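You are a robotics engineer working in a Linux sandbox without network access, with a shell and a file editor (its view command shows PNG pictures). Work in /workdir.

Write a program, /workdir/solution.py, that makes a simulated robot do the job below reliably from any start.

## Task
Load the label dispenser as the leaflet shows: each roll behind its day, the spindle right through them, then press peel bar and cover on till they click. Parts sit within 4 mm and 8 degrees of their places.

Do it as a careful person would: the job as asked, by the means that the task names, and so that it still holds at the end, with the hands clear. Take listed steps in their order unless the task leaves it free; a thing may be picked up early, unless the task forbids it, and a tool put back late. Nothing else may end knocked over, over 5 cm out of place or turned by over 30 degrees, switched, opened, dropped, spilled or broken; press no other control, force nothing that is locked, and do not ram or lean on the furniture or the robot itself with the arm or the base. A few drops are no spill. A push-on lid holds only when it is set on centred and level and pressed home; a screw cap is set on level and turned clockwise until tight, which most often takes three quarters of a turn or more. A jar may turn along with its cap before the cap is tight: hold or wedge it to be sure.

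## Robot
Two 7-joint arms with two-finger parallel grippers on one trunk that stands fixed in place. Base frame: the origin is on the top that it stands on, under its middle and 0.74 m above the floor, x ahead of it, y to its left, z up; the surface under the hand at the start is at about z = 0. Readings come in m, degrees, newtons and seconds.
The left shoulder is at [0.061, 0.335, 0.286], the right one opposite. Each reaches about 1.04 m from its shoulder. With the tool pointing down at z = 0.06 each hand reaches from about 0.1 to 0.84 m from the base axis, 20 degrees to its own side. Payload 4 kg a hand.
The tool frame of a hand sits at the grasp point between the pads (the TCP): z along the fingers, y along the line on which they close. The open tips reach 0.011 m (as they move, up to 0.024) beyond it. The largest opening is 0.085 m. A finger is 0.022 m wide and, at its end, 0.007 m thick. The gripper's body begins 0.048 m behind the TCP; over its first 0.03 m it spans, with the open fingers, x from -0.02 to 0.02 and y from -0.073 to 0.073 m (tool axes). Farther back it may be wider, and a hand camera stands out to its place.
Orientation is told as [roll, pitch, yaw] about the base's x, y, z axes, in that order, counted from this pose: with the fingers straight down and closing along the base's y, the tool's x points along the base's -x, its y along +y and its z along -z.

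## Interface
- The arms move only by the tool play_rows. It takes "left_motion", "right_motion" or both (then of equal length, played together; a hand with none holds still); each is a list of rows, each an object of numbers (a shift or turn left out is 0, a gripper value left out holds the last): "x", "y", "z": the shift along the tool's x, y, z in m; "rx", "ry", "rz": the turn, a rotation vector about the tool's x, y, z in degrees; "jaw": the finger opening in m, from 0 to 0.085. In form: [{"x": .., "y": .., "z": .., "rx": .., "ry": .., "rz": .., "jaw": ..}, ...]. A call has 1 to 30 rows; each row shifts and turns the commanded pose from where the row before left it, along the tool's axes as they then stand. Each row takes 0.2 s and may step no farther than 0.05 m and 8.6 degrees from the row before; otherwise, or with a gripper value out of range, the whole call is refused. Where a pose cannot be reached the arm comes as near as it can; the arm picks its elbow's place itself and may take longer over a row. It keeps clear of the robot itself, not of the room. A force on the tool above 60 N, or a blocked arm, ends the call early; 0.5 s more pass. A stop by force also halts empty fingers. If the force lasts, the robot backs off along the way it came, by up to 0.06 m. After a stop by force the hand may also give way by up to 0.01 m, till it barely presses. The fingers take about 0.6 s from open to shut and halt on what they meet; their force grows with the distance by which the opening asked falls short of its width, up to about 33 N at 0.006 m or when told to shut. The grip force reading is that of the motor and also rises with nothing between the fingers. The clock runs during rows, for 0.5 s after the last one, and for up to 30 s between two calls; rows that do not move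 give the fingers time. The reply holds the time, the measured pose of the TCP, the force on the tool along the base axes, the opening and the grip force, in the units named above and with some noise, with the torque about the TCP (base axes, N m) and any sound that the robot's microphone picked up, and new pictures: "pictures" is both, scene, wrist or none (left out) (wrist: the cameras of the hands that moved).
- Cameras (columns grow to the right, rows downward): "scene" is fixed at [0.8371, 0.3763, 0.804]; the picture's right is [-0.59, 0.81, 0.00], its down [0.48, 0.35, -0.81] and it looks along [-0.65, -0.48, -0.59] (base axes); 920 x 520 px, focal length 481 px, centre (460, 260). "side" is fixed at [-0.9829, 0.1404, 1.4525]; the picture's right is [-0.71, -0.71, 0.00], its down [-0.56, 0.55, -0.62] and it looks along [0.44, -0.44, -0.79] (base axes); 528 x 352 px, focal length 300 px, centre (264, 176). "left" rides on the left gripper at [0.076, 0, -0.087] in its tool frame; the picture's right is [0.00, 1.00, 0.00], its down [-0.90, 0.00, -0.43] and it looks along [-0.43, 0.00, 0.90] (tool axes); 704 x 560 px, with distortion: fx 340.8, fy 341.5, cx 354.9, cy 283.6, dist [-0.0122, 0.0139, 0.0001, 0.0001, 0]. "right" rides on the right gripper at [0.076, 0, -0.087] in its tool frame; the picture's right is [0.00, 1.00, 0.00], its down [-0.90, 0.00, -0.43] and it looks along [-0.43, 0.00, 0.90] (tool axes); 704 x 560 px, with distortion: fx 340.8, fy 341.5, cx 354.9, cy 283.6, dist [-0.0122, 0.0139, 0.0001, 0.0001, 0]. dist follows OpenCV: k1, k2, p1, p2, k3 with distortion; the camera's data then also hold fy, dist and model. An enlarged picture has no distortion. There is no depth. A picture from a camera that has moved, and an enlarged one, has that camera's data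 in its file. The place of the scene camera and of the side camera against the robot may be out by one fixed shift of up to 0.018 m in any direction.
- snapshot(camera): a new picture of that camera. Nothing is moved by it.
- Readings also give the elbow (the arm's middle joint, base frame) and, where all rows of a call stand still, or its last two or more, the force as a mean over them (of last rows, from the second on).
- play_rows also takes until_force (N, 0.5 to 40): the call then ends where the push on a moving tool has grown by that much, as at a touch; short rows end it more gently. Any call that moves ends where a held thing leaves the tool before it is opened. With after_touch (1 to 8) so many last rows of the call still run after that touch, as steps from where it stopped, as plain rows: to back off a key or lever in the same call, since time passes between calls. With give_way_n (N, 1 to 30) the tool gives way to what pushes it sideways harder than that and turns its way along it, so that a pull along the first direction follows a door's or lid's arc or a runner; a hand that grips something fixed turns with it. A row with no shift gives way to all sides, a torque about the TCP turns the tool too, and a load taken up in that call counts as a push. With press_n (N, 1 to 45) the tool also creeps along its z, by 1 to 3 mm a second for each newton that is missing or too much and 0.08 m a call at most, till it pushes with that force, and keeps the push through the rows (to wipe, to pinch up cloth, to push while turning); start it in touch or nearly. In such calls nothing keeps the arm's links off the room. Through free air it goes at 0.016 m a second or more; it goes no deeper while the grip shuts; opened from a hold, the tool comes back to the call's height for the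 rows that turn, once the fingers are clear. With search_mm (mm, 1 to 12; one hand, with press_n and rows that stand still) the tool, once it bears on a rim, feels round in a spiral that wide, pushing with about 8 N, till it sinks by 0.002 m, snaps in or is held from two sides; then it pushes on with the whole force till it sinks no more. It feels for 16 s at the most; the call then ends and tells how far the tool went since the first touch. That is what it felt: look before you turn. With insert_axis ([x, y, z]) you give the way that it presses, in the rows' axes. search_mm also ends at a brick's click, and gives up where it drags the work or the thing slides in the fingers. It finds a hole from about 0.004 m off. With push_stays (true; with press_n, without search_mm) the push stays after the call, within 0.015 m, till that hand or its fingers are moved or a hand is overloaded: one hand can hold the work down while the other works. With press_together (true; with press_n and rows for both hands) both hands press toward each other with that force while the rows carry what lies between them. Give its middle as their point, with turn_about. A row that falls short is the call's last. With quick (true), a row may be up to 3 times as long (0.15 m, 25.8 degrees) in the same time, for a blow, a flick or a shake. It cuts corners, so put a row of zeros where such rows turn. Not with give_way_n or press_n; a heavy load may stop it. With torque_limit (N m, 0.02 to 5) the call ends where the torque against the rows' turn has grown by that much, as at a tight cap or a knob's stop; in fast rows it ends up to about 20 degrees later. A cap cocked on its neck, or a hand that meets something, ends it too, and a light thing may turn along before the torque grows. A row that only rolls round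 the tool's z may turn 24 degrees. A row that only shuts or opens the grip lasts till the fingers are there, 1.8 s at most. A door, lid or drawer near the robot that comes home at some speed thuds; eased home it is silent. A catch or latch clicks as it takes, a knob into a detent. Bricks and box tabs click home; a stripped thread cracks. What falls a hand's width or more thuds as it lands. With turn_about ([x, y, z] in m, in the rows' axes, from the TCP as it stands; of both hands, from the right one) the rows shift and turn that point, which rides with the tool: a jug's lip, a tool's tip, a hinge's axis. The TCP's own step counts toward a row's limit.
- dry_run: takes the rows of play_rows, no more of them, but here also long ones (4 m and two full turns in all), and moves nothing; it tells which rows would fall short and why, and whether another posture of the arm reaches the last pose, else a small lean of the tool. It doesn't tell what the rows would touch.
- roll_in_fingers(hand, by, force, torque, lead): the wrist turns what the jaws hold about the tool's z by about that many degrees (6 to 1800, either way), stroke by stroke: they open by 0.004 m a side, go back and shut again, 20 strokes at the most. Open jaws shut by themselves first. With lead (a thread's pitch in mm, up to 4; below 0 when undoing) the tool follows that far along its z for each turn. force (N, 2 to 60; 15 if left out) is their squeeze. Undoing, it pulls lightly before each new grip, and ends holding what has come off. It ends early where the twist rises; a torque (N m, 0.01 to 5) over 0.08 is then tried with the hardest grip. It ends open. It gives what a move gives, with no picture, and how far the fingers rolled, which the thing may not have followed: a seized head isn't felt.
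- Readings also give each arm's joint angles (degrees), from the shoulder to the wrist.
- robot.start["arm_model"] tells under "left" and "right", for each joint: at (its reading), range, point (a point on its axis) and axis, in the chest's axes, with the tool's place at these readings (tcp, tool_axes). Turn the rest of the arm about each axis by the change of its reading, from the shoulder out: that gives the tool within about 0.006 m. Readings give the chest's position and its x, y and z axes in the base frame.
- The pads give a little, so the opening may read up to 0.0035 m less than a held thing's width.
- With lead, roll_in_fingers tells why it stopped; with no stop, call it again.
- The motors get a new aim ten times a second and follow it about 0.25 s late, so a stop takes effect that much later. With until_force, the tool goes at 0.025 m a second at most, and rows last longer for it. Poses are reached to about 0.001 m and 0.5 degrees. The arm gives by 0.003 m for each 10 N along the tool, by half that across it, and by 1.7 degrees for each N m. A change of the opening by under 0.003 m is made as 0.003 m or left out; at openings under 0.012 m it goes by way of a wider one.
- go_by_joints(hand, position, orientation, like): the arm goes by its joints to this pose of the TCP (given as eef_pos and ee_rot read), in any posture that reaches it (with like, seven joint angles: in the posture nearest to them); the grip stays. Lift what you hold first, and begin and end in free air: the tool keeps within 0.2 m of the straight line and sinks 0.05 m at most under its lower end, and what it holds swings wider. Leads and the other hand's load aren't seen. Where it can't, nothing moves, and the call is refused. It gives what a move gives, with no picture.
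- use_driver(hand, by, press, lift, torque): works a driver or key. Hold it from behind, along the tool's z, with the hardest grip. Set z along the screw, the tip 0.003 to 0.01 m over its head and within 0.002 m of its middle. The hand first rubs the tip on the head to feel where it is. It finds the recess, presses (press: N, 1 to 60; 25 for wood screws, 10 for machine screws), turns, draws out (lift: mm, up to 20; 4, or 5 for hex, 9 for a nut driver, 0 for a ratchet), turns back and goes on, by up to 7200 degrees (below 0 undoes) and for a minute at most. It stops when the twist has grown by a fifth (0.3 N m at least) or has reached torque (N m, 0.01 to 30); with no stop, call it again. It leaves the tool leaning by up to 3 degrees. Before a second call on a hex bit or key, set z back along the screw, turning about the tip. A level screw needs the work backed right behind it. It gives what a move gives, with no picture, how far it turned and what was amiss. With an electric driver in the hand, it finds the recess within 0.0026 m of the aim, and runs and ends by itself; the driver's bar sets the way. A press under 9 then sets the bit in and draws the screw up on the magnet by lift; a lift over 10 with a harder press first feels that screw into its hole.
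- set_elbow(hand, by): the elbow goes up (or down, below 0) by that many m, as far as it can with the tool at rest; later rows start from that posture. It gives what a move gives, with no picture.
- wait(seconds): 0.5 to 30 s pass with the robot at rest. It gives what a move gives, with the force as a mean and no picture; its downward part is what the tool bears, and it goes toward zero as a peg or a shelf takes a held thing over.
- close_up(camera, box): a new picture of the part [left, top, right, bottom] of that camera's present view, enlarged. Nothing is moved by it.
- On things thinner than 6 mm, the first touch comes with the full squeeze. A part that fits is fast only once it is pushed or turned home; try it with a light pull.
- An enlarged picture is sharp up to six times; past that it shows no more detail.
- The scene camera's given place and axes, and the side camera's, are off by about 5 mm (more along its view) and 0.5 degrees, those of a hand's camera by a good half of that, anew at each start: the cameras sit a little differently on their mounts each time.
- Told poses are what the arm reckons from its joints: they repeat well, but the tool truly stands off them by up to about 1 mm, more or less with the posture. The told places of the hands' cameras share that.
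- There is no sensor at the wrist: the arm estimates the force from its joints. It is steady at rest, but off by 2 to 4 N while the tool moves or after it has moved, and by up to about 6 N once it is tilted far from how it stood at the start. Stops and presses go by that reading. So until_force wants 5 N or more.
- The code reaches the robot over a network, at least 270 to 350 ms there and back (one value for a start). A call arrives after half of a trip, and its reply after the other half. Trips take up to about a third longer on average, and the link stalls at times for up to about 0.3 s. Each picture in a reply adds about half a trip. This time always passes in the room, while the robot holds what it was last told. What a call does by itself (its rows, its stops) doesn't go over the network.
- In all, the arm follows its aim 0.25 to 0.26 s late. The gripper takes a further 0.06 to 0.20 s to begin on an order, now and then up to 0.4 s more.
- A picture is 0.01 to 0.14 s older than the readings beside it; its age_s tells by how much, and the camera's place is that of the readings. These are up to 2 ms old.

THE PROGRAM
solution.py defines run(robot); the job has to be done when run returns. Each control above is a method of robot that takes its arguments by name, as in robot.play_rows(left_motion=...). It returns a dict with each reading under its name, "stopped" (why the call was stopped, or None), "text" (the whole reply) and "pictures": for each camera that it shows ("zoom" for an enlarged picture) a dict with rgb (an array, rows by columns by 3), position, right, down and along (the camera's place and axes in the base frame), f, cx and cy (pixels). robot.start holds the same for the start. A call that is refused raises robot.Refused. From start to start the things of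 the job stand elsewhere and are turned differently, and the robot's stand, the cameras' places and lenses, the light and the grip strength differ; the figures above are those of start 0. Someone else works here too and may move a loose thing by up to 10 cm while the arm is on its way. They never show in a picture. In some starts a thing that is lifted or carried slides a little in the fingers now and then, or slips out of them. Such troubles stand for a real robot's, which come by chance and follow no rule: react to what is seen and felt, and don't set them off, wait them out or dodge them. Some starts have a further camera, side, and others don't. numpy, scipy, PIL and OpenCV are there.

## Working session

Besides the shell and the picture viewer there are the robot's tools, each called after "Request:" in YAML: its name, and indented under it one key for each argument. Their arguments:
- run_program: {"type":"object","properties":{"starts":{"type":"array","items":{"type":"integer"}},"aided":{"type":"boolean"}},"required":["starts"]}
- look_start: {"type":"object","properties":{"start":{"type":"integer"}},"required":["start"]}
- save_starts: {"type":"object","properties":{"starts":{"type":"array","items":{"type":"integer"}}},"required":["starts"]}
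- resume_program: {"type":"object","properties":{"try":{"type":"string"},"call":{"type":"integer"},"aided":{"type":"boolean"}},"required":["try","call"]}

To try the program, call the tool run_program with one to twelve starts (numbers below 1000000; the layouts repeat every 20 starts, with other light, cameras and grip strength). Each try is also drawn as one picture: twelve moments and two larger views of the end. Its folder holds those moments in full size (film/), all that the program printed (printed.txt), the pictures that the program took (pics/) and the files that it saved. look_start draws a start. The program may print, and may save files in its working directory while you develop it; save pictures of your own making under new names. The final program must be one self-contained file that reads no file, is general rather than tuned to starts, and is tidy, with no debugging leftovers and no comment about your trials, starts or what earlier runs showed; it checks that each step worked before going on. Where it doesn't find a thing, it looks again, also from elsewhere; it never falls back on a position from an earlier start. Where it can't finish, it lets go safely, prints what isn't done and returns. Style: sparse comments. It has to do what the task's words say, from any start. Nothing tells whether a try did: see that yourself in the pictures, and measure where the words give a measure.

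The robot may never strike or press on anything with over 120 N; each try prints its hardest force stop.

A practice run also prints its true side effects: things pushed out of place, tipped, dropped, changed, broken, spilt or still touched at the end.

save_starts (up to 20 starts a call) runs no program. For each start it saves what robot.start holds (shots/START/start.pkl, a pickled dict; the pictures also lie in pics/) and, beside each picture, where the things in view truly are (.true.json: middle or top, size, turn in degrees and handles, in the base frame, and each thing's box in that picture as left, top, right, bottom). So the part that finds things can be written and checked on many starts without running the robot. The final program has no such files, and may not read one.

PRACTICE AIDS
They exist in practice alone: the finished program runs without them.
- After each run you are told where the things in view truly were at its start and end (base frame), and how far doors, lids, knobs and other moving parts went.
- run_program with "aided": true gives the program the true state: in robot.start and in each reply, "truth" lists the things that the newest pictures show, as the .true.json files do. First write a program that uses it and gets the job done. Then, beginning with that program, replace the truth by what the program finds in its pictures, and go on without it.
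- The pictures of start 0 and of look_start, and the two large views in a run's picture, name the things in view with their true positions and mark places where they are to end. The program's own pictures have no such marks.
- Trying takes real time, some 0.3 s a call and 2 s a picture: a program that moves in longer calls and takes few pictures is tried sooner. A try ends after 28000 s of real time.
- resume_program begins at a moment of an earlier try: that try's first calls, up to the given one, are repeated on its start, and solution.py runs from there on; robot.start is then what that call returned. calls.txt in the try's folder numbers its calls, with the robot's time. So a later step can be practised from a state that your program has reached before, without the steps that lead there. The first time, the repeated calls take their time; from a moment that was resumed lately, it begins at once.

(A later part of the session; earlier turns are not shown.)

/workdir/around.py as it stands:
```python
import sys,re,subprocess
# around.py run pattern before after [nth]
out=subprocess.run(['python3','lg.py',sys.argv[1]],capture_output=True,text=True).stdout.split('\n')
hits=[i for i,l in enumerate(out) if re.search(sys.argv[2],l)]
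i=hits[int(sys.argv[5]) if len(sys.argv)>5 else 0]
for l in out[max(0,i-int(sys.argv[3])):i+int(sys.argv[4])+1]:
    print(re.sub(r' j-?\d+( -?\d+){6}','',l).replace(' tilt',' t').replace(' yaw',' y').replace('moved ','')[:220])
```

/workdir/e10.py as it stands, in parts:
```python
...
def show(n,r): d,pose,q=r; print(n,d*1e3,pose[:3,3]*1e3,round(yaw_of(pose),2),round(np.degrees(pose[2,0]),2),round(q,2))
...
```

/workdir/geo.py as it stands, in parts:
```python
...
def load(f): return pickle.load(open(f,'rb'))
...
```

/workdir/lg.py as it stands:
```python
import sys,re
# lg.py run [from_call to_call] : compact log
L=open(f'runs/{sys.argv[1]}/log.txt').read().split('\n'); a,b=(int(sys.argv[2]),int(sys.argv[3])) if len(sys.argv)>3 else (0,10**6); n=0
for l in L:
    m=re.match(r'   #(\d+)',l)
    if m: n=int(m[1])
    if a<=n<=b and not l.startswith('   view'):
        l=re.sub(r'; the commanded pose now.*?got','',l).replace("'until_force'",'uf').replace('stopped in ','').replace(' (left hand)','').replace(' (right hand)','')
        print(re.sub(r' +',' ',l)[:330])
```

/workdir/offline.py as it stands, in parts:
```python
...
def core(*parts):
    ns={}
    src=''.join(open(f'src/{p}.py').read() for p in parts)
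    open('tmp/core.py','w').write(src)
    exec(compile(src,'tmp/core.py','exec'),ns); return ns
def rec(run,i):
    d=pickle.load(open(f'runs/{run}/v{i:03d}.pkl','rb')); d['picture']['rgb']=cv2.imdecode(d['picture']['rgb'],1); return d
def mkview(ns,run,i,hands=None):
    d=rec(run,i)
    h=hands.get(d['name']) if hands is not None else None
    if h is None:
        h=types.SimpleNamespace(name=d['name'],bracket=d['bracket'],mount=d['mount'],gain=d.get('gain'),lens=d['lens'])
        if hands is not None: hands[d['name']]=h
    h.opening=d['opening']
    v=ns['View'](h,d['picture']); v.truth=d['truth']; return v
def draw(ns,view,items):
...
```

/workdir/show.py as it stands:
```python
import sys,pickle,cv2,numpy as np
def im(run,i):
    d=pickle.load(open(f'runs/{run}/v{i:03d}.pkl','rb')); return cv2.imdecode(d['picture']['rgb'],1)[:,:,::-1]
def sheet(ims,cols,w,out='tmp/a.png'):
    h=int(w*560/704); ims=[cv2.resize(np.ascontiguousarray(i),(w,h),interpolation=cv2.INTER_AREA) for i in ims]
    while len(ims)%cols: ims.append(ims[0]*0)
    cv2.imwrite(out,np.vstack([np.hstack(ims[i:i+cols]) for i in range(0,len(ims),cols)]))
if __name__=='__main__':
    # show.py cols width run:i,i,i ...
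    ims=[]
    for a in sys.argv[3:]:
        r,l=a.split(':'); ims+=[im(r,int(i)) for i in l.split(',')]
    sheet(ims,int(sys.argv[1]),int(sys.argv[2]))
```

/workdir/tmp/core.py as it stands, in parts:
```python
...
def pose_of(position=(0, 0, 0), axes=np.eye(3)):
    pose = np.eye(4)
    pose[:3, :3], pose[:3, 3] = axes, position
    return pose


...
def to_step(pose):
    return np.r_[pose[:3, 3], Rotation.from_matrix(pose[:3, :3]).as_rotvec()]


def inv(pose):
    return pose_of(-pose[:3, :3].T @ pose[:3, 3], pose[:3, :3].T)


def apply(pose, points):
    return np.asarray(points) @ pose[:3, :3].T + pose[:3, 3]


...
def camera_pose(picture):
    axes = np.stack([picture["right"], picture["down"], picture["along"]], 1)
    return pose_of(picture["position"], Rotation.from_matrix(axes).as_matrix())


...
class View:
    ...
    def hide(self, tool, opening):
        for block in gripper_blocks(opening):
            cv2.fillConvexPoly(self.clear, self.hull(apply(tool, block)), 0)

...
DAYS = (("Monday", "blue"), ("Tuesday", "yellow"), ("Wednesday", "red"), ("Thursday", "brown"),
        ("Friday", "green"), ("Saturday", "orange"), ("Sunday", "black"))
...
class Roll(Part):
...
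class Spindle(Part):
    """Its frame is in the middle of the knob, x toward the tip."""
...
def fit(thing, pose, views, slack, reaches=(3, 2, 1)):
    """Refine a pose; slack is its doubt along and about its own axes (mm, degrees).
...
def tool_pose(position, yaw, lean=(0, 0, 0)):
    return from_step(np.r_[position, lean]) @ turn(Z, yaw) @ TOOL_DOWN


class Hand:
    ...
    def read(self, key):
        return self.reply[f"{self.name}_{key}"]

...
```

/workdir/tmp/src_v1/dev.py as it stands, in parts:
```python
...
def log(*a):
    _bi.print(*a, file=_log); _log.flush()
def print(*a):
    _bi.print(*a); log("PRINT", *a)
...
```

```bash
cd /workdir && cat > e22.py <<'E'
from offline import *
import sys
ns=core('a_base','b_view'); g=types.SimpleNamespace(**ns)
run=sys.argv[1]
for f in sorted(glob.glob(f'runs/{run}/v*.pkl'))[int(sys.argv[2]):int(sys.argv[3]):int(sys.argv[4])]:
    d=pickle.load(open(f,'rb'))
    tool=g.camera_pose(d['picture'])@g.inv(d['bracket']); aim=d['state']['hands'][d['name']]['aim']
    print(f[-7:-4],d['call'],d['name'][0],np.round(tool[:3,3]*1e3),np.round((tool-aim)[:3,3]*1e3,1),np.round(np.degrees(g.to_step(tool@g.inv(aim))[3:]),2))
E
python3 e22.py 020_start8 0 60 2; python3 lg.py 020_start8 0 180 | grep -E "TOUCH|stop|reach" | cut -c1-200
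```

```text
001 6 r [ 367. -222.  284.] [ 1.7 -0.3 -0.4] [ 0.2  0.4 -0.4]
003 12 r [305. -20. 171.] [ 1.  -0.2  0.3] [ 0.26  0.36 -0.18]
005 17 r [296. -18. 187.] [0.4 0.5 0.7] [0.51 0.31 0.16]
007 22 l [307.  17. 169.] [ 1.3 -0.1  0.6] [-0.12 -0.41  0.25]
009 27 l [297. -18. 191.] [-0.7  1.  -0.2] [-0.01 -0.19 -0.19]
011 31 l [309.  15. 169.] [ 1.4 -0.2 -0.5] [-0.14 -0.14 -0.03]
013 37 r [284. -42.  32.] [0.2 0.7 0.6] [ 0.3  -0.   -0.07]
015 53 l [357. 257. 261.] [ 0.9  0.2 -0.9] [ 0.14 -0.6  -0.23]
017 57 l [282. 265. 162.] [ 1.7  0.1 -1.4] [ 0.04 -0.11 -0.2 ]
019 62 l [259. 245.  45.] [ 1.3  0.2 -1.1] [-0.02 -0.34  0.1 ]
021 74 l [241. -21. 170.] [ 1.9  1.4 -0.1] [ 0.06 -0.5   0.14]
023 79 l [348. 193. 165.] [ 0.6  0.9 -0.5] [ 0.15 -0.16  0.11]
025 84 l [345. 164.  46.] [ 0.7  0.8 -0.4] [-0.34 -0.2   0.06]
027 97 l [242. -21. 170.] [ 2.1  1.8 -0.4] [ 0.09 -0.3   0.29]
029 101 l [342. 362. 163.] [ 0.6  1.5 -2.1] [-0.06 -0.35  0.36]
031 106 l [340. 333.  44.] [ 0.3  1.9 -1.8] [-0.33 -0.1  -0.07]
033 119 l [241. -21. 169.] [ 1.9  1.6 -0.4] [ 0.62 -0.5   0.06]
035 123 l [286. 201. 165.] [1.9 0.8 0.3] [ 0.46 -0.33 -0.22]
037 128 l [260. 191.  46.] [1.8 2.  0.2] [ 0.13 -0.33  0.04]
039 141 l [241. -20. 170.] [ 1.1  2.2 -0.3] [ 0.47 -0.44 -0.09]
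041 145 l [346. 306. 165.] [2.5 1.7 0.2] [ 0.22 -0.15  0.17]
043 150 l [344. 277.  47.] [2.4 1.9 0.9] [-0.09 -0.43 -0.31]
045 164 l [241. -20. 170.] [1.7 2.6 0.2] [ 0.46 -0.01 -0.06]
047 168 l [270. 331. 166.] [1.3 2.4 1.9] [ 0.15 -0.24  0.26]
049 173 l [258. 304.  49.] [1.  3.3 2.3] [ 0.18 -0.21 -0.22]
051 192 l [241. -21. 170.] [1.6 1.2 0.4] [ 0.43 -0.02  0.02]
053 196 l [271. 327. 166.] [1.8 0.7 1.8] [0.31 0.   0.03]
055 201 l [258. 301.  48.] [0.7 1.4 2.2] [ 0.35  0.19 -0.01]
057 214 l [241. -21. 169.] [ 1.3  0.9 -0.7] [ 0.27 -0.32  0.11]
059 218 l [347. 186. 159.] [ 0.3  0.5 -0.9] [ 0.22 -0.16  0.14]
 #69 t=167 l [283.5 51.4 46.5] [0.0, -0.1, 90.3] {uf: 6} F[-2.7, 0.4, 1.2] w51.9 j39 33 -16 122 21 26 18 row 12: TOUCH
 #92 t=208 l [283.9 21.3 44.9] [0.0, 0.4, 89.9] {uf: 6} F[-1.4, -0.6, 1.8] w51.3 j51 34 -2 118 2 26 34 row 12: TOUCH
 #114 t=249 l [284. -6.1 46.5] [0.2, 0.5, 91.0] {uf: 6} F[-2.2, -1.6, 1.9] w51.7 j53 35 -3 114 2 29 30 row 12: TOUCH
 #136 t=287 l [284.8 -36.1 49.6] [-0.2, 0.0, 90.3] {uf: 6} F[-1.3, -2.3, 0.7] w51.9 j55 37 -4 108 5 33 26 row 12: TOUCH
 #158 t=328 l [284.9 -65.6 49.2] [0.1, 2.6, 90.2] {uf: 6} F[-0.6, -4.3, -0.7] w51.7 j55 38 -5 106 3 33 27 row 12: TOUCH
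 #159 t=330 l [284. -65.5 46.1] [-0.5, 2.0, 89.8] {uf: 6} F[-2.3, -3.1, -0.2] w51.7 j56 39 -4 106 4 33 26 row 2: TOUCH
```

```bash
cd /workdir && grep -h -i "commanded" -r runs/*/log.txt runs/*/printed.txt runs/*/calls.txt | cut -c1-420 | sed -E 's/.*(stopped|right hand|left hand)/\1/' | sed -E 's/[0-9.]+/N/g' | sort | uniq -c | sort -rn | head; sed -n 155,162p runs/020_start8/calls.txt | cut -c1-300; grep -E "#(15[7-9]|16[0-3]) " runs/020_start8/log.txt
```

```text
    251 right hand): TOUCH; the commanded pose now lies on the row's line, as far along as the tool got
    100 left hand): TOUCH; the commanded pose now lies on the row's line, as far along as the tool got
      5 left hand): the force on the tool changed by as much as was asked; the commanded pose now lies on the row's line, 
      1 left hand): the held thing left the tool; the commanded pose is now the measured one']
      1 left hand): the force on the tool changed by as much as was asked; the commanded pose now lies on the row's line, a
      1 left hand): the force on the tool changed by as much as was asked; the commanded pose now lies on the row's line,
155 322.2 s play_rows
156 322.6 s snapshot
157 324.3 s play_rows
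158 327.8 s play_rows
159 329.5 s play_rows
160 330.9 s play_rows
161 332.3 s play_rows
162 334.0 s play_rows
   #157 t=324 l [285.2 -64.6 100.2] [-0.1, 2.1, 90.0]  F[-1.4, -0.4, 0.3] w51.7 j55 33 -5 103 2 41 27 
   #158 t=328 l [284.9 -65.6  49.2] [0.1, 2.6, 90.2] {'until_force': 6} F[-0.6, -4.3, -0.7] w51.7 j55 38 -5 106 3 33 27 stopped in row 12 (left hand): TOUCH; the commanded pose now lies on the row's line, as far along as the tool got
   #159 t=330 l [284.  -65.5  46.1] [-0.5, 2.0, 89.8] {'until_force': 6} F[-2.3, -3.1, -0.2] w51.7 j56 39 -4 106 4 33 26 stopped in row 2 (left hand): TOUCH; the commanded pose now lies on the row's line, as far along as the tool got
   #160 t=331 l [285.1 -63.9  46.6] [-0.5, 2.0, 89.8]  F[-0.8, -0.7, 0.9] w62.5 j56 39 -4 106 4 32 26 
   #161 t=332 l [284.6 -63.6  58.8] [-0.5, 2.0, 89.9]  F[-1.3, -0.7, -0.1] w62.5 j56 37 -4 106 4 34 26 
   #162 t=334 l [284.5 -64.2 121.7] [-0.5, 2.0, 89.9]  F[-0.7, -0.2, -1.5] w62.5 j55 31 -6 102 3 44 26 
   #163 t=336 l [240.4 -21.3 170.4] [0.0, 20.3, 89.9]  F[1.4, 0.1, 0.1] w85.1 j35 14 -20 124 -14 25 47 
```

```bash
cd /workdir && cat > e23.py <<'E'
from offline import *
import sys,re
ns=core('a_base','b_view','b2_models','c_hand'); g=types.SimpleNamespace(**ns)
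from scipy.spatial.transform import Rotation
for run in sorted(glob.glob('runs/020_*')):
    L=open(run+'/log.txt').read().split('\n')
    for call,name,side in ((2,'left',1),(4,'right',-1)):
        l=[x for x in L if x.startswith('   #%d '%call)][0]
        m=re.findall(r'\[([^\]]*)\]',l); pos=np.array(m[0].split(),float)/1e3; rot=np.array(m[1].split(','),float)
        meas=g.pose_of(pos,Rotation.from_euler('xyz',rot,degrees=True).as_matrix())@g.TOOL_DOWN
        goal=g.tool_pose((.45,side*.45,.28),side*90); T=goal@g.inv(meas)
        e=[[],[]]
        for f in sorted(glob.glob(f'{run}/v*.pkl'))[:12]:
            d=pickle.load(open(f,'rb'))
            if d['name']!=name: continue
            tool=g.camera_pose(d['picture'])@g.inv(d['bracket']); aim=d['state']['hands'][name]['aim']
            for k,a in enumerate((aim,T@aim)): e[k].append(np.r_[(tool-a)[:3,3]*1e3,np.degrees(g.to_step(tool@g.inv(a))[3:])])
        print(run[9:],name[0],np.round(np.mean(e[0],0),2),np.round(np.mean(e[1],0),2),np.round(np.std(e[1],0),1))
E
python3 e23.py
```

```text
start0 l [ 2.89 -1.46 -1.51  0.22 -0.1   0.28] [ 1.21 -1.43  0.08  0.02 -0.    0.08] [0.6 0.8 0.4 0.1 0.2 0.1]
start0 r [-0.77 -0.61 -0.1   0.   -0.06  0.29] [-0.41 -0.04  0.1   0.   -0.06  0.19] [0.4 0.2 0.3 0.1 0.1 0.1]
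start1 l [-0.49 -0.83  0.97 -0.02 -0.01 -0.23] [ 1.1  -0.78 -0.02  0.08 -0.01 -0.03] [0.6 0.7 0.2 0.1 0.1 0. ]
start1 r [-0.07  0.15 -1.44 -0.18 -0.26  0.3 ] [-0.22  0.02 -0.41 -0.08 -0.16  0.2 ] [0.5 0.3 0.1 0.1 0.1 0.2]
start10 l [ 2.56 -0.56 -1.34  0.2  -0.05  0.12] [ 0.76  0.43 -0.19  0.1  -0.05 -0.08] [0.5 0.5 0.2 0.1 0.1 0.1]
start10 r [-0.56 -0.71 -0.62 -0.14 -0.1   0.22] [-0.28 -0.   -0.25 -0.04 -0.1   0.12] [0.3 0.4 0.3 0.1 0.1 0.2]
start11 l [ 1.65 -0.67 -0.69  0.21 -0.08 -0.06] [ 1.47 -0.05 -0.09  0.11  0.02 -0.06] [0.3 0.6 0.2 0.2 0.1 0.2]
start11 r [-0.96 -0.85 -0.61  0.04  0.09  0.12] [-0.34 -0.4  -0.46  0.04 -0.01  0.02] [0.7 0.6 0.4 0.1 0.1 0.1]
start2 l [ 0.62  1.03 -0.63  0.18  0.1   0.11] [ 0.52  0.76 -0.21  0.08  0.1   0.11] [0.8 0.8 0.2 0.1 0.2 0.1]
start2 r [ 0.91 -0.64 -1.32 -0.22  0.13  0.07] [ 0.54 -0.42 -0.8  -0.12  0.03  0.07] [0.8 0.5 0.4 0.1 0.1 0.2]
start5 l [-0.22 -1.25 -0.66  0.34  0.04  0.18] [-0.56 -1.43  0.2   0.14 -0.06  0.08] [0.7 0.5 0.2 0.1 0.2 0.1]
start5 r [0.23 0.91 0.94 0.07 0.1  0.11] [ 0.33  0.34  0.28 -0.03  0.1   0.11] [0.7 0.3 0.3 0.1 0.1 0.1]
start6 l [ 0.17  1.49 -1.06  0.07 -0.13 -0.04] [ 0.51  0.8  -0.27 -0.03  0.07  0.06] [0.3 0.6 0.3 0.1 0.1 0.1]
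start6 r [ 0.93 -0.35  1.71 -0.02 -0.04  0.05] [ 0.13 -0.62  0.42 -0.12 -0.04  0.05] [0.6 0.7 0.7 0.1 0.1 0.2]
start7 l [ 1.35 -0.59  1.69 -0.17  0.13 -0.01] [ 1.31  0.09  0.46 -0.07 -0.07 -0.01] [0.4 0.8 0.6 0.2 0.1 0.1]
start7 r [-0.42 -0.16  0.23  0.01 -0.16  0.01] [-0.52 -0.59 -0.2  -0.09 -0.16  0.01] [0.5 0.5 0.4 0.1 0.1 0.2]
start8 l [ 0.59  0.06 -0.12 -0.04 -0.24 -0.04] [ 0.25  0.9  -0.92  0.06 -0.14 -0.04] [0.7 0.6 0.4 0.1 0.1 0.2]
start8 r [ 1.04  0.13  0.39  0.26  0.27 -0.14] [-0.09 -0.52 -0.17  0.16  0.07  0.06] [0.7 0.2 0.2 0.1 0.1 0.2]
start9 l [ 0.67 -0.52 -0.29 -0.02 -0.07 -0.18] [ 1.04 -1.21  0.01 -0.02 -0.07 -0.08] [0.7 0.3 0.5 0.2 0.1 0.1]
start9 r [-0.28 -0.33 -1.85 -0.25 -0.07  0.17] [-0.21  0.23 -0.12 -0.05 -0.07  0.07] [0.4 0.3 0.3 0.1 0.1 0.2]
```

```bash
cd /workdir && python3 around.py 020_start11 "has shifted" 12 3; cat > e24.py <<'E'
from offline import *
import show,sys
ns=core('a_base','b_view','b2_models','c_hand','d_job'); g=types.SimpleNamespace(**ns)
ims=[]
for run,i,day in (('020_start1',56,6),('020_start11',int(sys.argv[1]),2)):
    v=mkview(ns,run,i); d=rec(run,i); r=g.Roll(day)
    guess=v.tool@d['state']['hands']['left']['holds']
    pose,q=g.fit(r,guess,[v],(4,1,3,0,4,1),(5,3,2,1))
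    print(i,np.round(guess[:3,3]*1e3,1),np.round(pose[:3,3]*1e3,1),q,v.truth[g.DAYS[day][0].lower()+' label roll'])
    ims+=[draw(ns,v,[(r,guess)]),draw(ns,v,[(r,pose)])]
show.sheet([np.ascontiguousarray(i[200:480,176:528]) for i in ims],2,704)
E
python3 e24.py $(python3 around.py 020_start11 "has shifted" 1 0 | grep -oP "v\[\K[0-9]+")
```

```text
fit Wednesday roll in inspect v[32, 33]: [323.2 399.3 35.2] y 91.35 t 0.24 q=0.84 [-0. -0. 0. 0. 0. -0.]
 #114 t=243 l [324. 398.4 124.5] [-0.3, 0.0, 91.3] F[-0.8, 0.8, 0.9] w68.3 
 #115 t=246 l [323.6 398.5 88.2] [0.0, -0.4, 91.4] {uf: 7} F[1.0, -0.6, 1.6] w68.3 
fit Wednesday roll in grasp v[34]: [323.7 399.2 34.5] y -88.62 t -0.11 q=0.88 [ 0.1 0.5 -0.7 -0. 0.1 0. ]
 #117 t=249 l [324.7 399. 48. ] [-0.1, -0.5, 91.3] {uf: 7} F[-0.6, 0.8, 1.1] w68.3 
fit Wednesday roll in grasp v[35]: [323.5 399. 34.8] y -88.69 t -0.19 q=0.89 [ 0.3 -0.2 0.2 0. 0.1 -0.1]
 #119 t=251 l [324.7 399.1 48.4] [-0.1, -0.4, 91.3] F[0.4, 0.0, 1.6] w51.7 
 #120 t=253 l [324.5 399.4 59.7] [-0.2, -0.4, 91.4] F[-0.8, -0.1, -0.7] w51.7 
 #121 t=255 l [324.4 398.5 110.5] [-0.2, -0.4, 91.4] F[0.0, 0.6, 0.0] w51.7 
 #122 t=256 l [324.3 398.6 112.7] [-0.2, -0.4, 91.4] F[0.1, -0.3, -0.3] w51.7 
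 #123 t=260 l [284.6 66.6 111. ] [-0.4, -0.7, 90.1] F[-0.4, 1.0, 0.7] w51.7 
fit Wednesday roll in check_hold v[36]: [285.1 65.2 96.2] y -89.77 t 1.03 q=0.41 [ 1.7 -0.8 -1.8 -0. -1.4 0.1]
PRINT Wednesday roll: it has shifted in the fingers
 #125 t=262 l [284.8 66.8 111.2] [-0.4, -0.6, 90.1] F[-0.4, 1.0, 0.9] w51.7 
 #126 t=263 l [284.7 66.9 114.6] [-0.5, -0.6, 90.1] F[-0.2, 0.7, -0.9] w51.7 
 #127 t=268 l [323.9 398.2 115.9] [-0.2, -0.5, 91.4] F[-0.4, -0.8, 0.5] w51.7 
56 [283.7 -71.1  97.1] [283.4 -76.  101. ] 0.6197183098591549 {'name': 'sunday label roll', 'centre': [0.283, -0.071, 0.097], 'size': [0.052, 0.052, 0.024], 'yaw': 40.0, 'tilt': 91, 'foot_top_z': [0.071, 0.123]}
36 [285.8  66.9  98. ] [285.1  65.2  96.2] 0.4050632911392405 {'name': 'wednesday label roll', 'centre': [0.285, 0.066, 0.09], 'size': [0.052, 0.052, 0.024], 'yaw': 90.0, 'tilt': 95, 'foot_top_z': [0.063, 0.116]}
```

View /workdir/tmp/a.png

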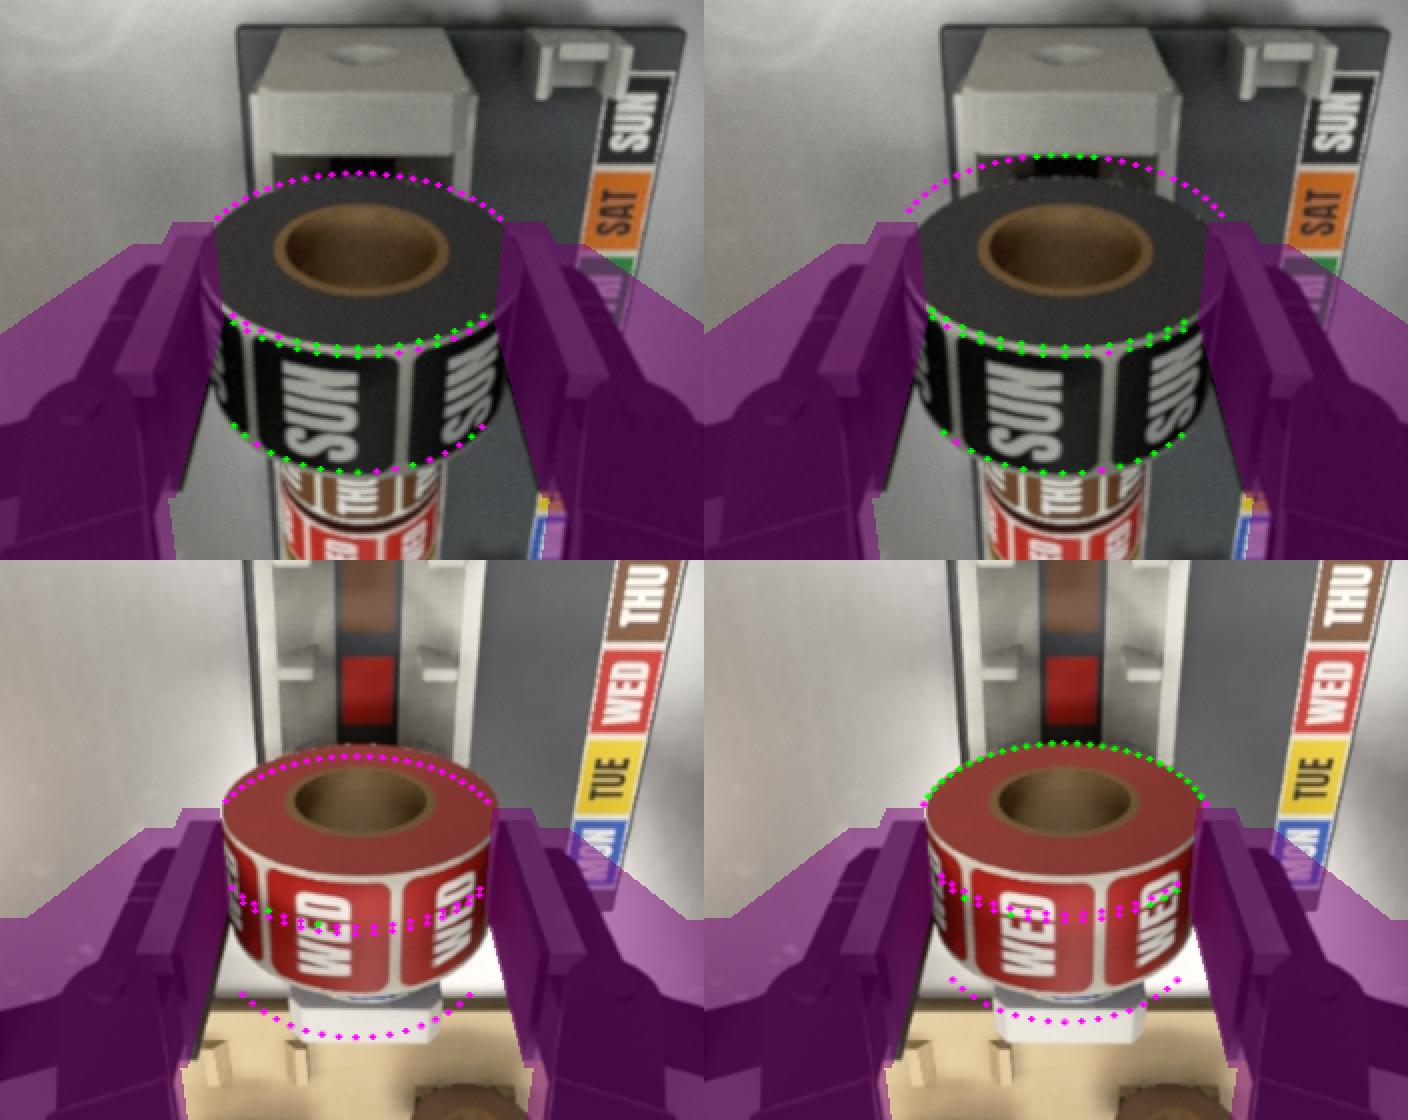

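```bash
cd /workdir && python3 around.py 020_start6 "line_up" 12 48 0 | cut -c1-150
```

```text
 #217 t=424 r [ 313.6 -345.6 113.6] [0.1, 0.4, -90.9] F[2.2, 0.7, -2.0] w26.8 
 #218 t=426 r [ 313.8 -346. 78.6] [0.0, 0.3, -90.9] {uf: 7} F[1.4, 0.6, -0.3] w26.8 
fit spindle in grasp v[63]: [ 311.6 -344. 18.9] y 88.35 t 0.01 q=0.76 [ 0.4 0.2 -0.9 -0. -0. -0.6]
 #220 t=429 r [ 312.9 -345.3 37.7] [0.0, 0.4, -91.4] {uf: 7} F[0.6, -0.6, -1.7] w26.8 
fit spindle in grasp v[64]: [ 311.4 -344.5 18.5] y 88.50 t 0.02 q=0.87 [-0.5 0.2 -0.5 -0. -0. 0.1]
 #222 t=431 r [ 312.7 -345.4 38. ] [0.0, 0.3, -91.3] F[-0.6, -1.2, -1.6] w19.6 
 #223 t=432 r [ 314.3 -345.1 49.9] [0.1, 0.1, -91.4] F[2.4, 0.0, -3.4] w19.6 
 #224 t=434 r [ 313.5 -345.6 103.3] [0.1, 0.3, -91.6] F[1.4, -1.8, -3.4] w19.6 
 #225 t=436 r [ 288.4 -310.8 103. ] [-4.0, 0.8, -89.8] F[0.2, -0.5, -3.6] w19.6 
 #226 t=439 r [ 288.2 -309.9 56.8] [-4.0, 0.8, -89.8] {uf: 7} F[1.5, -0.2, -1.5] w19.6 
 #227 t=444 l [373. -65.6 157.5] [39.9, 27.0, 111.0] F[-0.4, -1.5, 1.6] w85.2 
 #229 t=447 l [290.2 -64.4 184.2] [-0.2, 33.9, 90.0] F[-0.3, -0.2, 1.7] w85.2 
fit spindle in line_up v[65, 66]: [ 286.8 -309.6 38.8] y 90.35 t 0.28 q=0.82 [-0.6 0.1 1.1 0. 0.1 0.2]
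fit dispenser in check_dispenser v[65, 66]: [257.4 70.4 7.8] y -89.88 t 0.00 q=0.70 [ 0.2 -0.1 -0. 0. 0. -0. ]
 #231 t=448 r [ 287.9 -310. 55.7] [-4.0, 0.8, -89.8] F[1.3, -0.2, -1.9] w19.6 
 #232 t=454 l [450.2 451.6 280.9] [-0.1, 0.0, 90.0] F[-1.3, -2.3, 0.7] w85.2 
 #233 t=455 r [ 288. -310. 55.8] [-4.0, 0.8, -89.8] F[1.4, -0.3, -1.9] w19.6 
 #234 t=457 r [ 288.3 -270.1 56. ] [-4.1, 0.7, -89.7] {uf: 7} F[1.7, -0.2, -4.2] w19.6 
 #235 t=458 r [ 288.3 -270.2 55.9] [-4.0, 0.7, -89.7] F[1.5, 0.0, -4.3] w19.6 
 #236 t=461 r [ 287.9 -230.6 56.8] [-4.1, 0.7, -89.7] {uf: 7} F[0.7, -0.4, -3.4] w19.6 
 #237 t=462 r [ 287.9 -230.7 56.8] [-4.0, 0.7, -89.7] F[0.7, -0.3, -3.3] w19.6 
 #238 t=464 r [ 287.7 -190.5 57.1] [-4.1, 0.9, -89.8] {uf: 7} F[0.2, -1.6, -3.2] w19.6 
 #239 t=465 r [ 287.6 -190.7 57.6] [-4.1, 0.8, -89.8] F[-0.3, -1.8, -3.5] w19.6 
 #240 t=468 r [ 288.1 -150.8 58. ] [-4.2, 0.7, -89.7] {uf: 7} F[-0.4, -1.7, -2.4] w19.2 
 #241 t=469 r [ 288.1 -150.8 58. ] [-4.2, 0.8, -89.7] F[-0.5, -0.8, -2.5] w19.2 
 #242 t=471 r [ 287.3 -121.9 57.4] [-4.1, 0.9, -90.0] {uf: 7} F[0.0, -0.8, -3.2] w19.2 row 8: TOUCH
 #243 t=472 r [ 286.4 -121.9 55.5] [-3.9, 1.1, -90.1] F[2.3, -1.3, 1.3] w19.2 
 #244 t=475 r [285.8 -81.9 54.2] [-4.0, 0.6, -90.1] {uf: 7} F[2.4, -0.2, -0.6] w19.2 
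 #245 t=476 r [286. -82. 54.3] [-4.0, 0.6, -90.1] F[2.3, -0.2, -0.9] w19.2 
 #246 t=478 r [285.9 -66.2 53.7] [-4.0, 0.1, -90.1] {uf: 7} F[1.6, -0.4, -4.6] w19.2 row 6: TOUCH
 #247 t=479 r [285.9 -66.2 53.7] [-4.0, 0.1, -90.0] F[1.4, -0.2, -4.8] w19.2 
 #248 t=480 r [285.6 -59.8 53.1] [-4.0, 0.0, -90.1] {uf: 7} F[1.3, -0.9, -1.9] w19.2 row 3: TOUCH
 #249 t=481 r [285.3 -60.1 53. ] [-4.0, 0.7, -89.9] F[1.4, -0.5, -3.6] w19.2 
 #250 t=483 r [285.3 -60.1 53.1] [-4.2, 0.7, -89.9] {uf: 7} F[1.6, -1.4, -3.9] w19.2 row 2: TOUCH
 #251 t=484 r [285.2 -60.2 53.1] [-3.6, 0.8, -89.9] F[1.6, -0.8, -4.7] w19.2 
 #252 t=485 r [285.3 -60. 53.2] [-3.8, 0.7, -90.0] {uf: 7} F[1.5, -1.4, -4.6] w19.2 row 2: TOUCH
 #253 t=487 r [285.2 -72.1 53.3] [-3.7, 0.6, -90.1] F[2.7, 0.9, -6.3] w19.2 
 #254 t=488 r [285.1 -72.5 53. ] [-3.7, 1.2, -90.2] F[2.7, 1.3, -5.4] w19.2 
 #255 t=489 r [285.3 -60. 52.9] [-3.9, 1.0, -90.2] {uf: 7} F[1.7, -0.2, -5.0] w19.2 row 4: TOUCH
 #256 t=490 r [285.5 -60.2 52.9] [-3.8, 1.2, -89.9] F[2.1, 0.7, -5.4] w19.2 
 #257 t=492 r [285.4 -60.1 52.9] [-4.0, 1.1, -90.0] {uf: 7} F[1.5, 0.7, -5.8] w19.2 row 2: TOUCH
 #258 t=493 r [285.4 -60.3 52.9] [-4.0, 1.3, -90.0] F[1.6, 0.9, -6.0] w19.2 
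 #259 t=494 r [285.5 -60.1 53. ] [-4.1, 1.1, -90.1] {uf: 7} F[1.5, 0.8, -5.9] w19.2 row 2: TOUCH
 #260 t=496 r [285.2 -72.6 52.8] [-4.0, 1.5, -90.0] F[1.9, 0.4, -2.2] w19.2 
 #261 t=497 r [285. -71.8 53. ] [-3.9, 0.6, -89.9] F[0.4, 1.6, -2.6] w19.2 
 #262 t=499 r [285.2 -59.8 53. ] [-3.9, 0.6, -89.9] {uf: 7} F[0.7, -3.6, -1.9] w19.2 row 4: TOUCH
 #263 t=500 r [285.4 -59.7 53. ] [-3.9, 0.4, -90.0] F[0.9, -2.0, -2.4] w19.2 
 #264 t=501 r [285.3 -59.6 52.6] [-3.9, 0.1, -90.0] {uf: 7} F[1.0, -1.1, -3.4] w19.2 row 2: TOUCH
 #265 t=502 r [285.4 -59.6 52.8] [-4.4, 0.0, -90.0] F[0.9, -1.7, -1.7] w19.2 
 #266 t=504 r [285.2 -59.6 51.9] [-4.4, -0.5, -90.0] {uf: 7} F[1.2, -1.4, -1.0] w19.2 row 2: TOUCH
 #267 t=505 r [284.8 -71.8 52.5] [-3.9, -0.2, -90.0] F[1.7, 0.7, -2.5] w19.2 
 #268 t=506 r [284.9 -72.4 51.2] [-3.9, 1.8, -90.0] F[1.1, 0.3, -2.6] w19.2 
 #269 t=508 r [285.1 -60.1 52.1] [-4.0, 1.8, -90.2] {uf: 7} F[2.6, -1.0, -0.7] w19.2 row 4: TOUCH
 #270 t=509 r [285.5 -60.1 52.2] [-3.5, 2.1, -89.8] F[2.5, -1.3, -1.8] w19.2 
 #271 t=510 r [285.2 -60.1 52. ] [-3.6, 2.0, -89.9] {uf: 7} F[1.7, -1.2, -0.7] w19.2 row 1: TOUCH
 #272 t=511 r [285.4 -60.3 51.9] [-4.1, 2.2, -90.0] F[2.5, -1.2, -0.2] w19.2 
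 #273 t=513 r [285.2 -60.1 52. ] [-4.2, 2.0, -90.1] {uf: 7} F[2.7, -1.3, -1.5] w19.2 row 1: TOUCH
 #274 t=514 r [286. -72.3 51.3] [-4.2, 2.0, -90.1] F[1.6, 0.9, -1.5] w19.2 
 #275 t=515 r [286.2 -71.6 52.3] [-3.7, 0.9, -89.1] F[1.2, 0.3, -2.2] w19.2 
 #276 t=517 r [286.1 -59.8 51.8] [-4.2, 0.8, -89.4] {uf: 7} F[1.0, -0.3, -2.7] w19.2 row 4: TOUCH
 #277 t=518 r [285.5 -59.7 52.1] [-3.5, 0.6, -89.5] F[2.0, -0.4, -2.1] w19.2 
```

```bash
cd /workdir && for r in 020_start0 020_start6; do python3 lg.py $r | grep -E "line_up|spindle in grasp|PRINT" | cut -c1-150; done; python3 around.py 020_start0 "line_up" 2 30 0 | cut -c1-150
```

```text
PRINT Saturday roll: it does not go down into its bay
fit spindle in grasp v[69]: [ 310.7 -435.3 19.5] yaw 88.86 tilt 0.01 q=0.88 moved [ 1.1 0.2 0.4 -0. -0. -0.1]
fit spindle in grasp v[70]: [ 310.6 -435.3 19.1] yaw 89.05 tilt 0.02 q=0.88 moved [ 0. 0.1 -0.5 0. -0. 0.2]
fit spindle in line_up v[71, 72]: [ 286.1 -411.8 36.6] yaw 89.02 tilt 0.92 q=0.88 moved [ 1.1 -1.9 2.9 -0. -0.6 -0.9]
PRINT spindle: it does not go through
fit spindle in grasp v[81]: [ 309.6 -436.2 18.9] yaw 88.37 tilt 0.01 q=0.86 moved [ 1. 0.4 0.2 0. -0. -0.4]
fit spindle in grasp v[82]: [ 309.8 -436.7 18.4] yaw 88.56 tilt 0.02 q=0.80 moved [-0.5 -0.2 -0.5 0. -0. 0.2]
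fit spindle in line_up v[83, 84]: [ 281.8 -413.2 35.7] yaw 89.43 tilt -0.79 q=0.89 moved [-0.1 -0.3 0.4 0. 1. -0.3]
PRINT cover: it slipped out of the fingers
PRINT cover: it slipped out of the fingers
PRINT cover: the fingers met something
PRINT cover: the fingers met something
PRINT cover: the fingers met something
PRINT Not done: cover
fit spindle in grasp v[63]: [ 311.6 -344. 18.9] yaw 88.35 tilt 0.01 q=0.76 moved [ 0.4 0.2 -0.9 -0. -0. -0.6]
fit spindle in grasp v[64]: [ 311.4 -344.5 18.5] yaw 88.50 tilt 0.02 q=0.87 moved [-0.5 0.2 -0.5 -0. -0. 0.1]
fit spindle in line_up v[65, 66]: [ 286.8 -309.6 38.8] yaw 90.35 tilt 0.28 q=0.82 moved [-0.6 0.1 1.1 0. 0.1 0.2]
PRINT spindle: it does not go through
fit spindle in grasp v[70]: [ 311.7 -346. 18.7] yaw 88.33 tilt -0.03 q=0.76 moved [ 0.2 0.1 -0.3 -0. -0. -0.4]
fit spindle in grasp v[71]: [ 311.7 -346.1 18.5] yaw 88.53 tilt -0.00 q=0.81 moved [-0.1 -0.1 -0.2 -0. -0. 0.2]
fit spindle in line_up v[72, 73]: [ 286.4 -312.2 35.9] yaw 90.06 tilt 0.31 q=0.87 moved [-0.7 -0.1 1. 0. -0.3 -0.2]
PRINT spindle: it does not go through
fit spindle in grasp v[77]: [ 310.5 -348.1 18.4] yaw 87.92 tilt -0.05 q=0.81 moved [ 0.3 0.3 -0.2 0. -0. -0.8]
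fit spindle in grasp v[78]: [ 310.9 -348. 18.7] yaw 88.44 tilt -0.00 q=0.84 moved [ 0.1 -0.4 0.4 -0. -0. 0.5]
fit spindle in line_up v[79, 80]: [ 286.9 -312.9 36.6] yaw 90.27 tilt -0.43 q=0.86 moved [-0.3 -0.1 0.9 -0. 0.2 -0.2]
 #258 t=492 l [ 370.1 -172.6 164.9] [40.1, 27.0, 110.9] F[-1.3, 0.3, -0.5] w85.1 
 #260 t=495 l [ 280.3 -172.7 190.6] [0.4, 33.8, 90.4] F[-0.5, 1.4, 0.7] w85.1 
fit spindle in line_up v[71, 72]: [ 286.1 -411.8 36.6] y 89.02 t 0.92 q=0.88 [ 1.1 -1.9 2.9 -0. -0.6 -0.9]
fit dispenser in check_dispenser v[71, 72]: [257. -30.2 8.4] y -89.91 t 0.00 q=0.78 [-0.4 0.8 -0.1 0. 0. -0.1]
 #262 t=497 r [ 283.5 -417.3 46.6] [-3.9, 0.4, -89.3] F[1.2, -1.1, -2.7] w19.3 
 #263 t=503 l [450.5 449.8 278.3] [0.2, 0.1, 89.9] F[-0.1, -0.4, 0.5] w85.1 
 #264 t=504 r [ 283.5 -417.3 46.8] [-3.9, 0.4, -89.3] F[1.3, -1.1, -2.7] w19.3 
 #265 t=506 r [ 284.6 -393.3 46.6] [-3.9, 0.4, -89.2] {uf: 7} F[0.1, -0.9, -2.6] w19.3 row 8: TOUCH
 #266 t=507 r [ 282.2 -392.5 48.5] [-3.6, -0.3, -89.2] F[-0.5, -0.6, -4.1] w19.3 
 #267 t=508 r [ 282.5 -390.7 48.3] [-3.6, -0.3, -89.2] {uf: 7} F[-1.1, -0.9, -2.9] w19.3 row 3: TOUCH
 #268 t=509 r [ 282.4 -391.1 49.1] [-3.9, -0.1, -89.2] F[0.2, -0.7, -3.5] w19.3 
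 #269 t=511 r [ 283.1 -388.8 49.4] [-3.9, -0.1, -89.2] {uf: 7} F[0.9, -1.6, -3.6] w19.3 row 3: TOUCH
 #270 t=512 r [ 282.5 -400.8 48.4] [-3.9, -0.1, -89.2] F[-0.9, 1.4, -1.5] w19.3 
 #271 t=513 r [ 282.5 -401.5 48.3] [-4.0, 0.5, -89.2] F[-0.5, 0.4, -2.5] w19.3 
 #272 t=515 r [ 282.9 -387.8 47.4] [-4.0, 0.5, -89.2] {uf: 7} F[-0.5, 0.1, -2.8] w19.3 row 5: TOUCH
 #273 t=516 r [ 282.7 -388.1 48. ] [-4.0, 0.5, -89.2] F[-0.3, 0.3, -3.0] w19.3 
 #274 t=517 r [ 282.5 -387. 48.4] [-4.0, 0.5, -89.2] {uf: 7} F[-2.4, 0.0, -1.2] w19.3 row 2: TOUCH
 #275 t=518 r [ 282.5 -387. 48.3] [-4.0, 0.5, -89.2] F[-2.3, 0.1, -1.2] w19.3 
 #276 t=520 r [ 282.9 -387. 48.5] [-4.0, 0.5, -89.2] {uf: 7} F[-0.3, 0.9, -1.7] w19.3 row 2: TOUCH
 #277 t=521 r [ 282.5 -399. 48.6] [-3.7, 0.5, -89.2] F[-0.7, 1.1, -2.2] w19.3 
 #278 t=522 r [ 283.5 -398.1 49. ] [-3.6, -0.5, -89.2] F[0.0, 0.3, -2.3] w19.3 
 #279 t=524 r [ 283.1 -385.3 49. ] [-3.7, -0.6, -89.3] {uf: 7} F[0.6, -1.0, -3.1] w19.3 row 5: TOUCH
 #280 t=525 r [ 282.3 -384.4 48.9] [-4.1, -1.1, -89.3] F[0.2, -0.4, -4.0] w19.3 
 #281 t=526 r [ 282.9 -384. 48.8] [-4.1, -1.0, -89.2] {uf: 7} F[-0.4, -1.0, -2.7] w19.3 row 2: TOUCH
 #282 t=527 r [ 283. -384.4 49.6] [-4.0, -0.6, -89.2] F[0.1, -0.9, -2.6] w19.3 
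 #283 t=529 r [ 283. -384.3 48.9] [-4.0, -0.6, -89.3] {uf: 7} F[-1.6, -0.8, -2.1] w19.3 row 2: TOUCH
 #284 t=530 r [ 282.3 -396.3 49.1] [-3.9, -0.8, -89.3] F[0.0, 1.6, -1.3] w19.3 
 #285 t=531 r [ 282. -396.5 48.6] [-3.6, 1.1, -89.3] F[-1.4, 0.1, -2.4] w19.3 
 #286 t=533 r [ 283.3 -382.7 47. ] [-3.6, 1.0, -89.3] {uf: 7} F[-1.4, 1.0, -2.9] w19.3 row 5: TOUCH
 #287 t=534 r [ 281.9 -382.5 48.4] [-3.9, 1.2, -89.3] F[-0.9, -0.1, -3.1] w19.3 
 #288 t=535 r [ 282.1 -381.6 48. ] [-3.9, 1.2, -89.3] {uf: 7} F[-0.3, 0.4, -2.5] w19.3 row 2: TOUCH
 #289 t=536 r [ 283.2 -381.5 48.7] [-3.9, 1.2, -89.2] F[-1.2, -0.8, -2.7] w19.3 
 #290 t=537 r [ 283.2 -381.5 48.6] [-3.9, 1.2, -89.3] {uf: 7} F[-0.3, -0.3, -2.4] w19.3 row 2: TOUCH
```

```bash
cd /workdir && python3 lg.py 020_start0 250 262 | cut -c1-170; python3 e22.py 020_start0 66 73 1; cat > e25.py <<'E'
from offline import *
import show,sys
ns=core('a_base','b_view','b2_models','c_hand','d_job'); g=types.SimpleNamespace(**ns)
ims=[]
run='020_start0'
vs=[mkview(ns,run,i) for i in (71,72)]; d=rec(run,72); R=d['state']['hands']['right']; s=g.Spindle()
for v in vs: v.hide(R['aim'],0.0196)
guess=R['aim']@R['holds']
pose,q=g.fit(s,guess,vs,(1.5,1.5,2,0,6,.7),(25,12,6,3,2))
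print(np.round(guess[:3,3]*1e3,1),np.round(pose[:3,3]*1e3,1),q,'mid',np.round(g.apply(pose,(.116,0,0))*1e3,1),'tip',np.round(g.apply(pose,(.243,0,0))*1e3,1),vs[1].truth['roll spindle'],vs[1].truth['label dispenser'])
show.sheet([draw(ns,v,[(s,pose)]) for v in vs],2,704)
E
python3 e25.py
```

```text
 #251 t=477 r [ 311. -439.2 34.7] [0.1, 0.4, -91.2] {uf: 7} F[1.1, 0.6, 0.1] w26.5 j-19 29 5 138 -15 12 128 
fit spindle in grasp v[70]: [ 310.6 -435.3 19.1] yaw 89.05 tilt 0.02 q=0.88 moved [ 0. 0.1 -0.5 0. -0. 0.2]
 #253 t=478 r [ 310.8 -439.2 35. ] [0.1, 0.4, -91.1] F[0.3, 0.2, 0.1] w19.6 j-19 29 5 138 -15 12 128 
 #254 t=480 r [ 311.4 -439.2 46.2] [0.2, 0.2, -91.2] F[-0.5, 1.4, -2.6] w19.6 j-16 27 9 138 -18 15 131 
 #255 t=482 r [ 310.9 -439.4 96.2] [0.2, 0.2, -91.2] F[-1.3, -0.2, -2.5] w19.6 j-11 18 16 135 -11 27 125 
 #256 t=483 r [ 285.7 -417.5 96.2] [-3.9, 0.8, -90.2] F[-0.7, -1.5, -2.9] w19.3 j-7 17 16 137 -8 30 120 
 #257 t=486 r [ 285.1 -416.9 49.4] [-4.0, 0.8, -90.3] {uf: 7} F[0.7, -0.9, -1.5] w19.3 j-11 26 11 139 -13 18 124 
 #258 t=492 l [ 370.1 -172.6 164.9] [40.1, 27.0, 110.9] F[-1.3, 0.3, -0.5] w85.1 j27 49 -15 78 -40 62 63 
 #260 t=495 l [ 280.3 -172.7 190.6] [0.4, 33.8, 90.4] F[-0.5, 1.4, 0.7] w85.1 j45 25 -14 109 -36 20 64 
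fit spindle in line_up v[71, 72]: [ 286.1 -411.8 36.6] yaw 89.02 tilt 0.92 q=0.88 moved [ 1.1 -1.9 2.9 -0. -0.6 -0.9]
fit dispenser in check_dispenser v[71, 72]: [257. -30.2 8.4] yaw -89.91 tilt 0.00 q=0.78 moved [-0.4 0.8 -0.1 0. 0. -0.1]
 #262 t=497 r [ 283.5 -417.3 46.6] [-3.9, 0.4, -89.3] F[1.2, -1.1, -2.7] w19.3 j-11 26 11 140 -13 17 125 
067 245 r [ 391. -358.  165.] [ 1.3 -0.3 -1.7] [ 0.32 -0.5   0.04]
068 247 r [ 309. -357.  182.] [ 0.   0.2 -2. ] [ 0.2  -0.08  0.25]
069 250 r [ 311. -439.   74.] [-0.1  1.2 -1.5] [ 0.45 -0.18 -0.11]
070 252 r [ 310. -439.   34.] [-0.2  0.8 -1.9] [ 0.45 -0.19 -0.01]
071 259 l [ 371. -173.  166.] [ 2.1 -1.6  0.3] [-0.11 -0.05  0.1 ]
072 261 l [ 281. -174.  191.] [ 1.8 -2.1  0.3] [-0.34  0.3   0.2 ]
073 359 l [232. -17. 170.] [-0.4 -1.2 -0.8] [ 0.12 -0.01 -0.02]
[ 283.5 -413.5   35.8] [ 286.2 -412.    36.8] 0.8028169014084507 mid [ 288.1 -296.    38.5] tip [ 290.3 -169.    40.4] {'name': 'roll spindle', 'centre': [0.284, -0.299, 0.035], 'size': [0.02, 0.02, 0.254], 'yaw': -178.0, 'tilt': 90, 'foot_top_z': [0.021, 0.048]} {'name': 'label dispenser', 'centre': [0.255, -0.031, 0.032], 'size': [0.234, 0.126, 0.063], 'yaw': -90.0, 'tilt': 0, 'foot_top_z': [0.0, 0.063]}
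```

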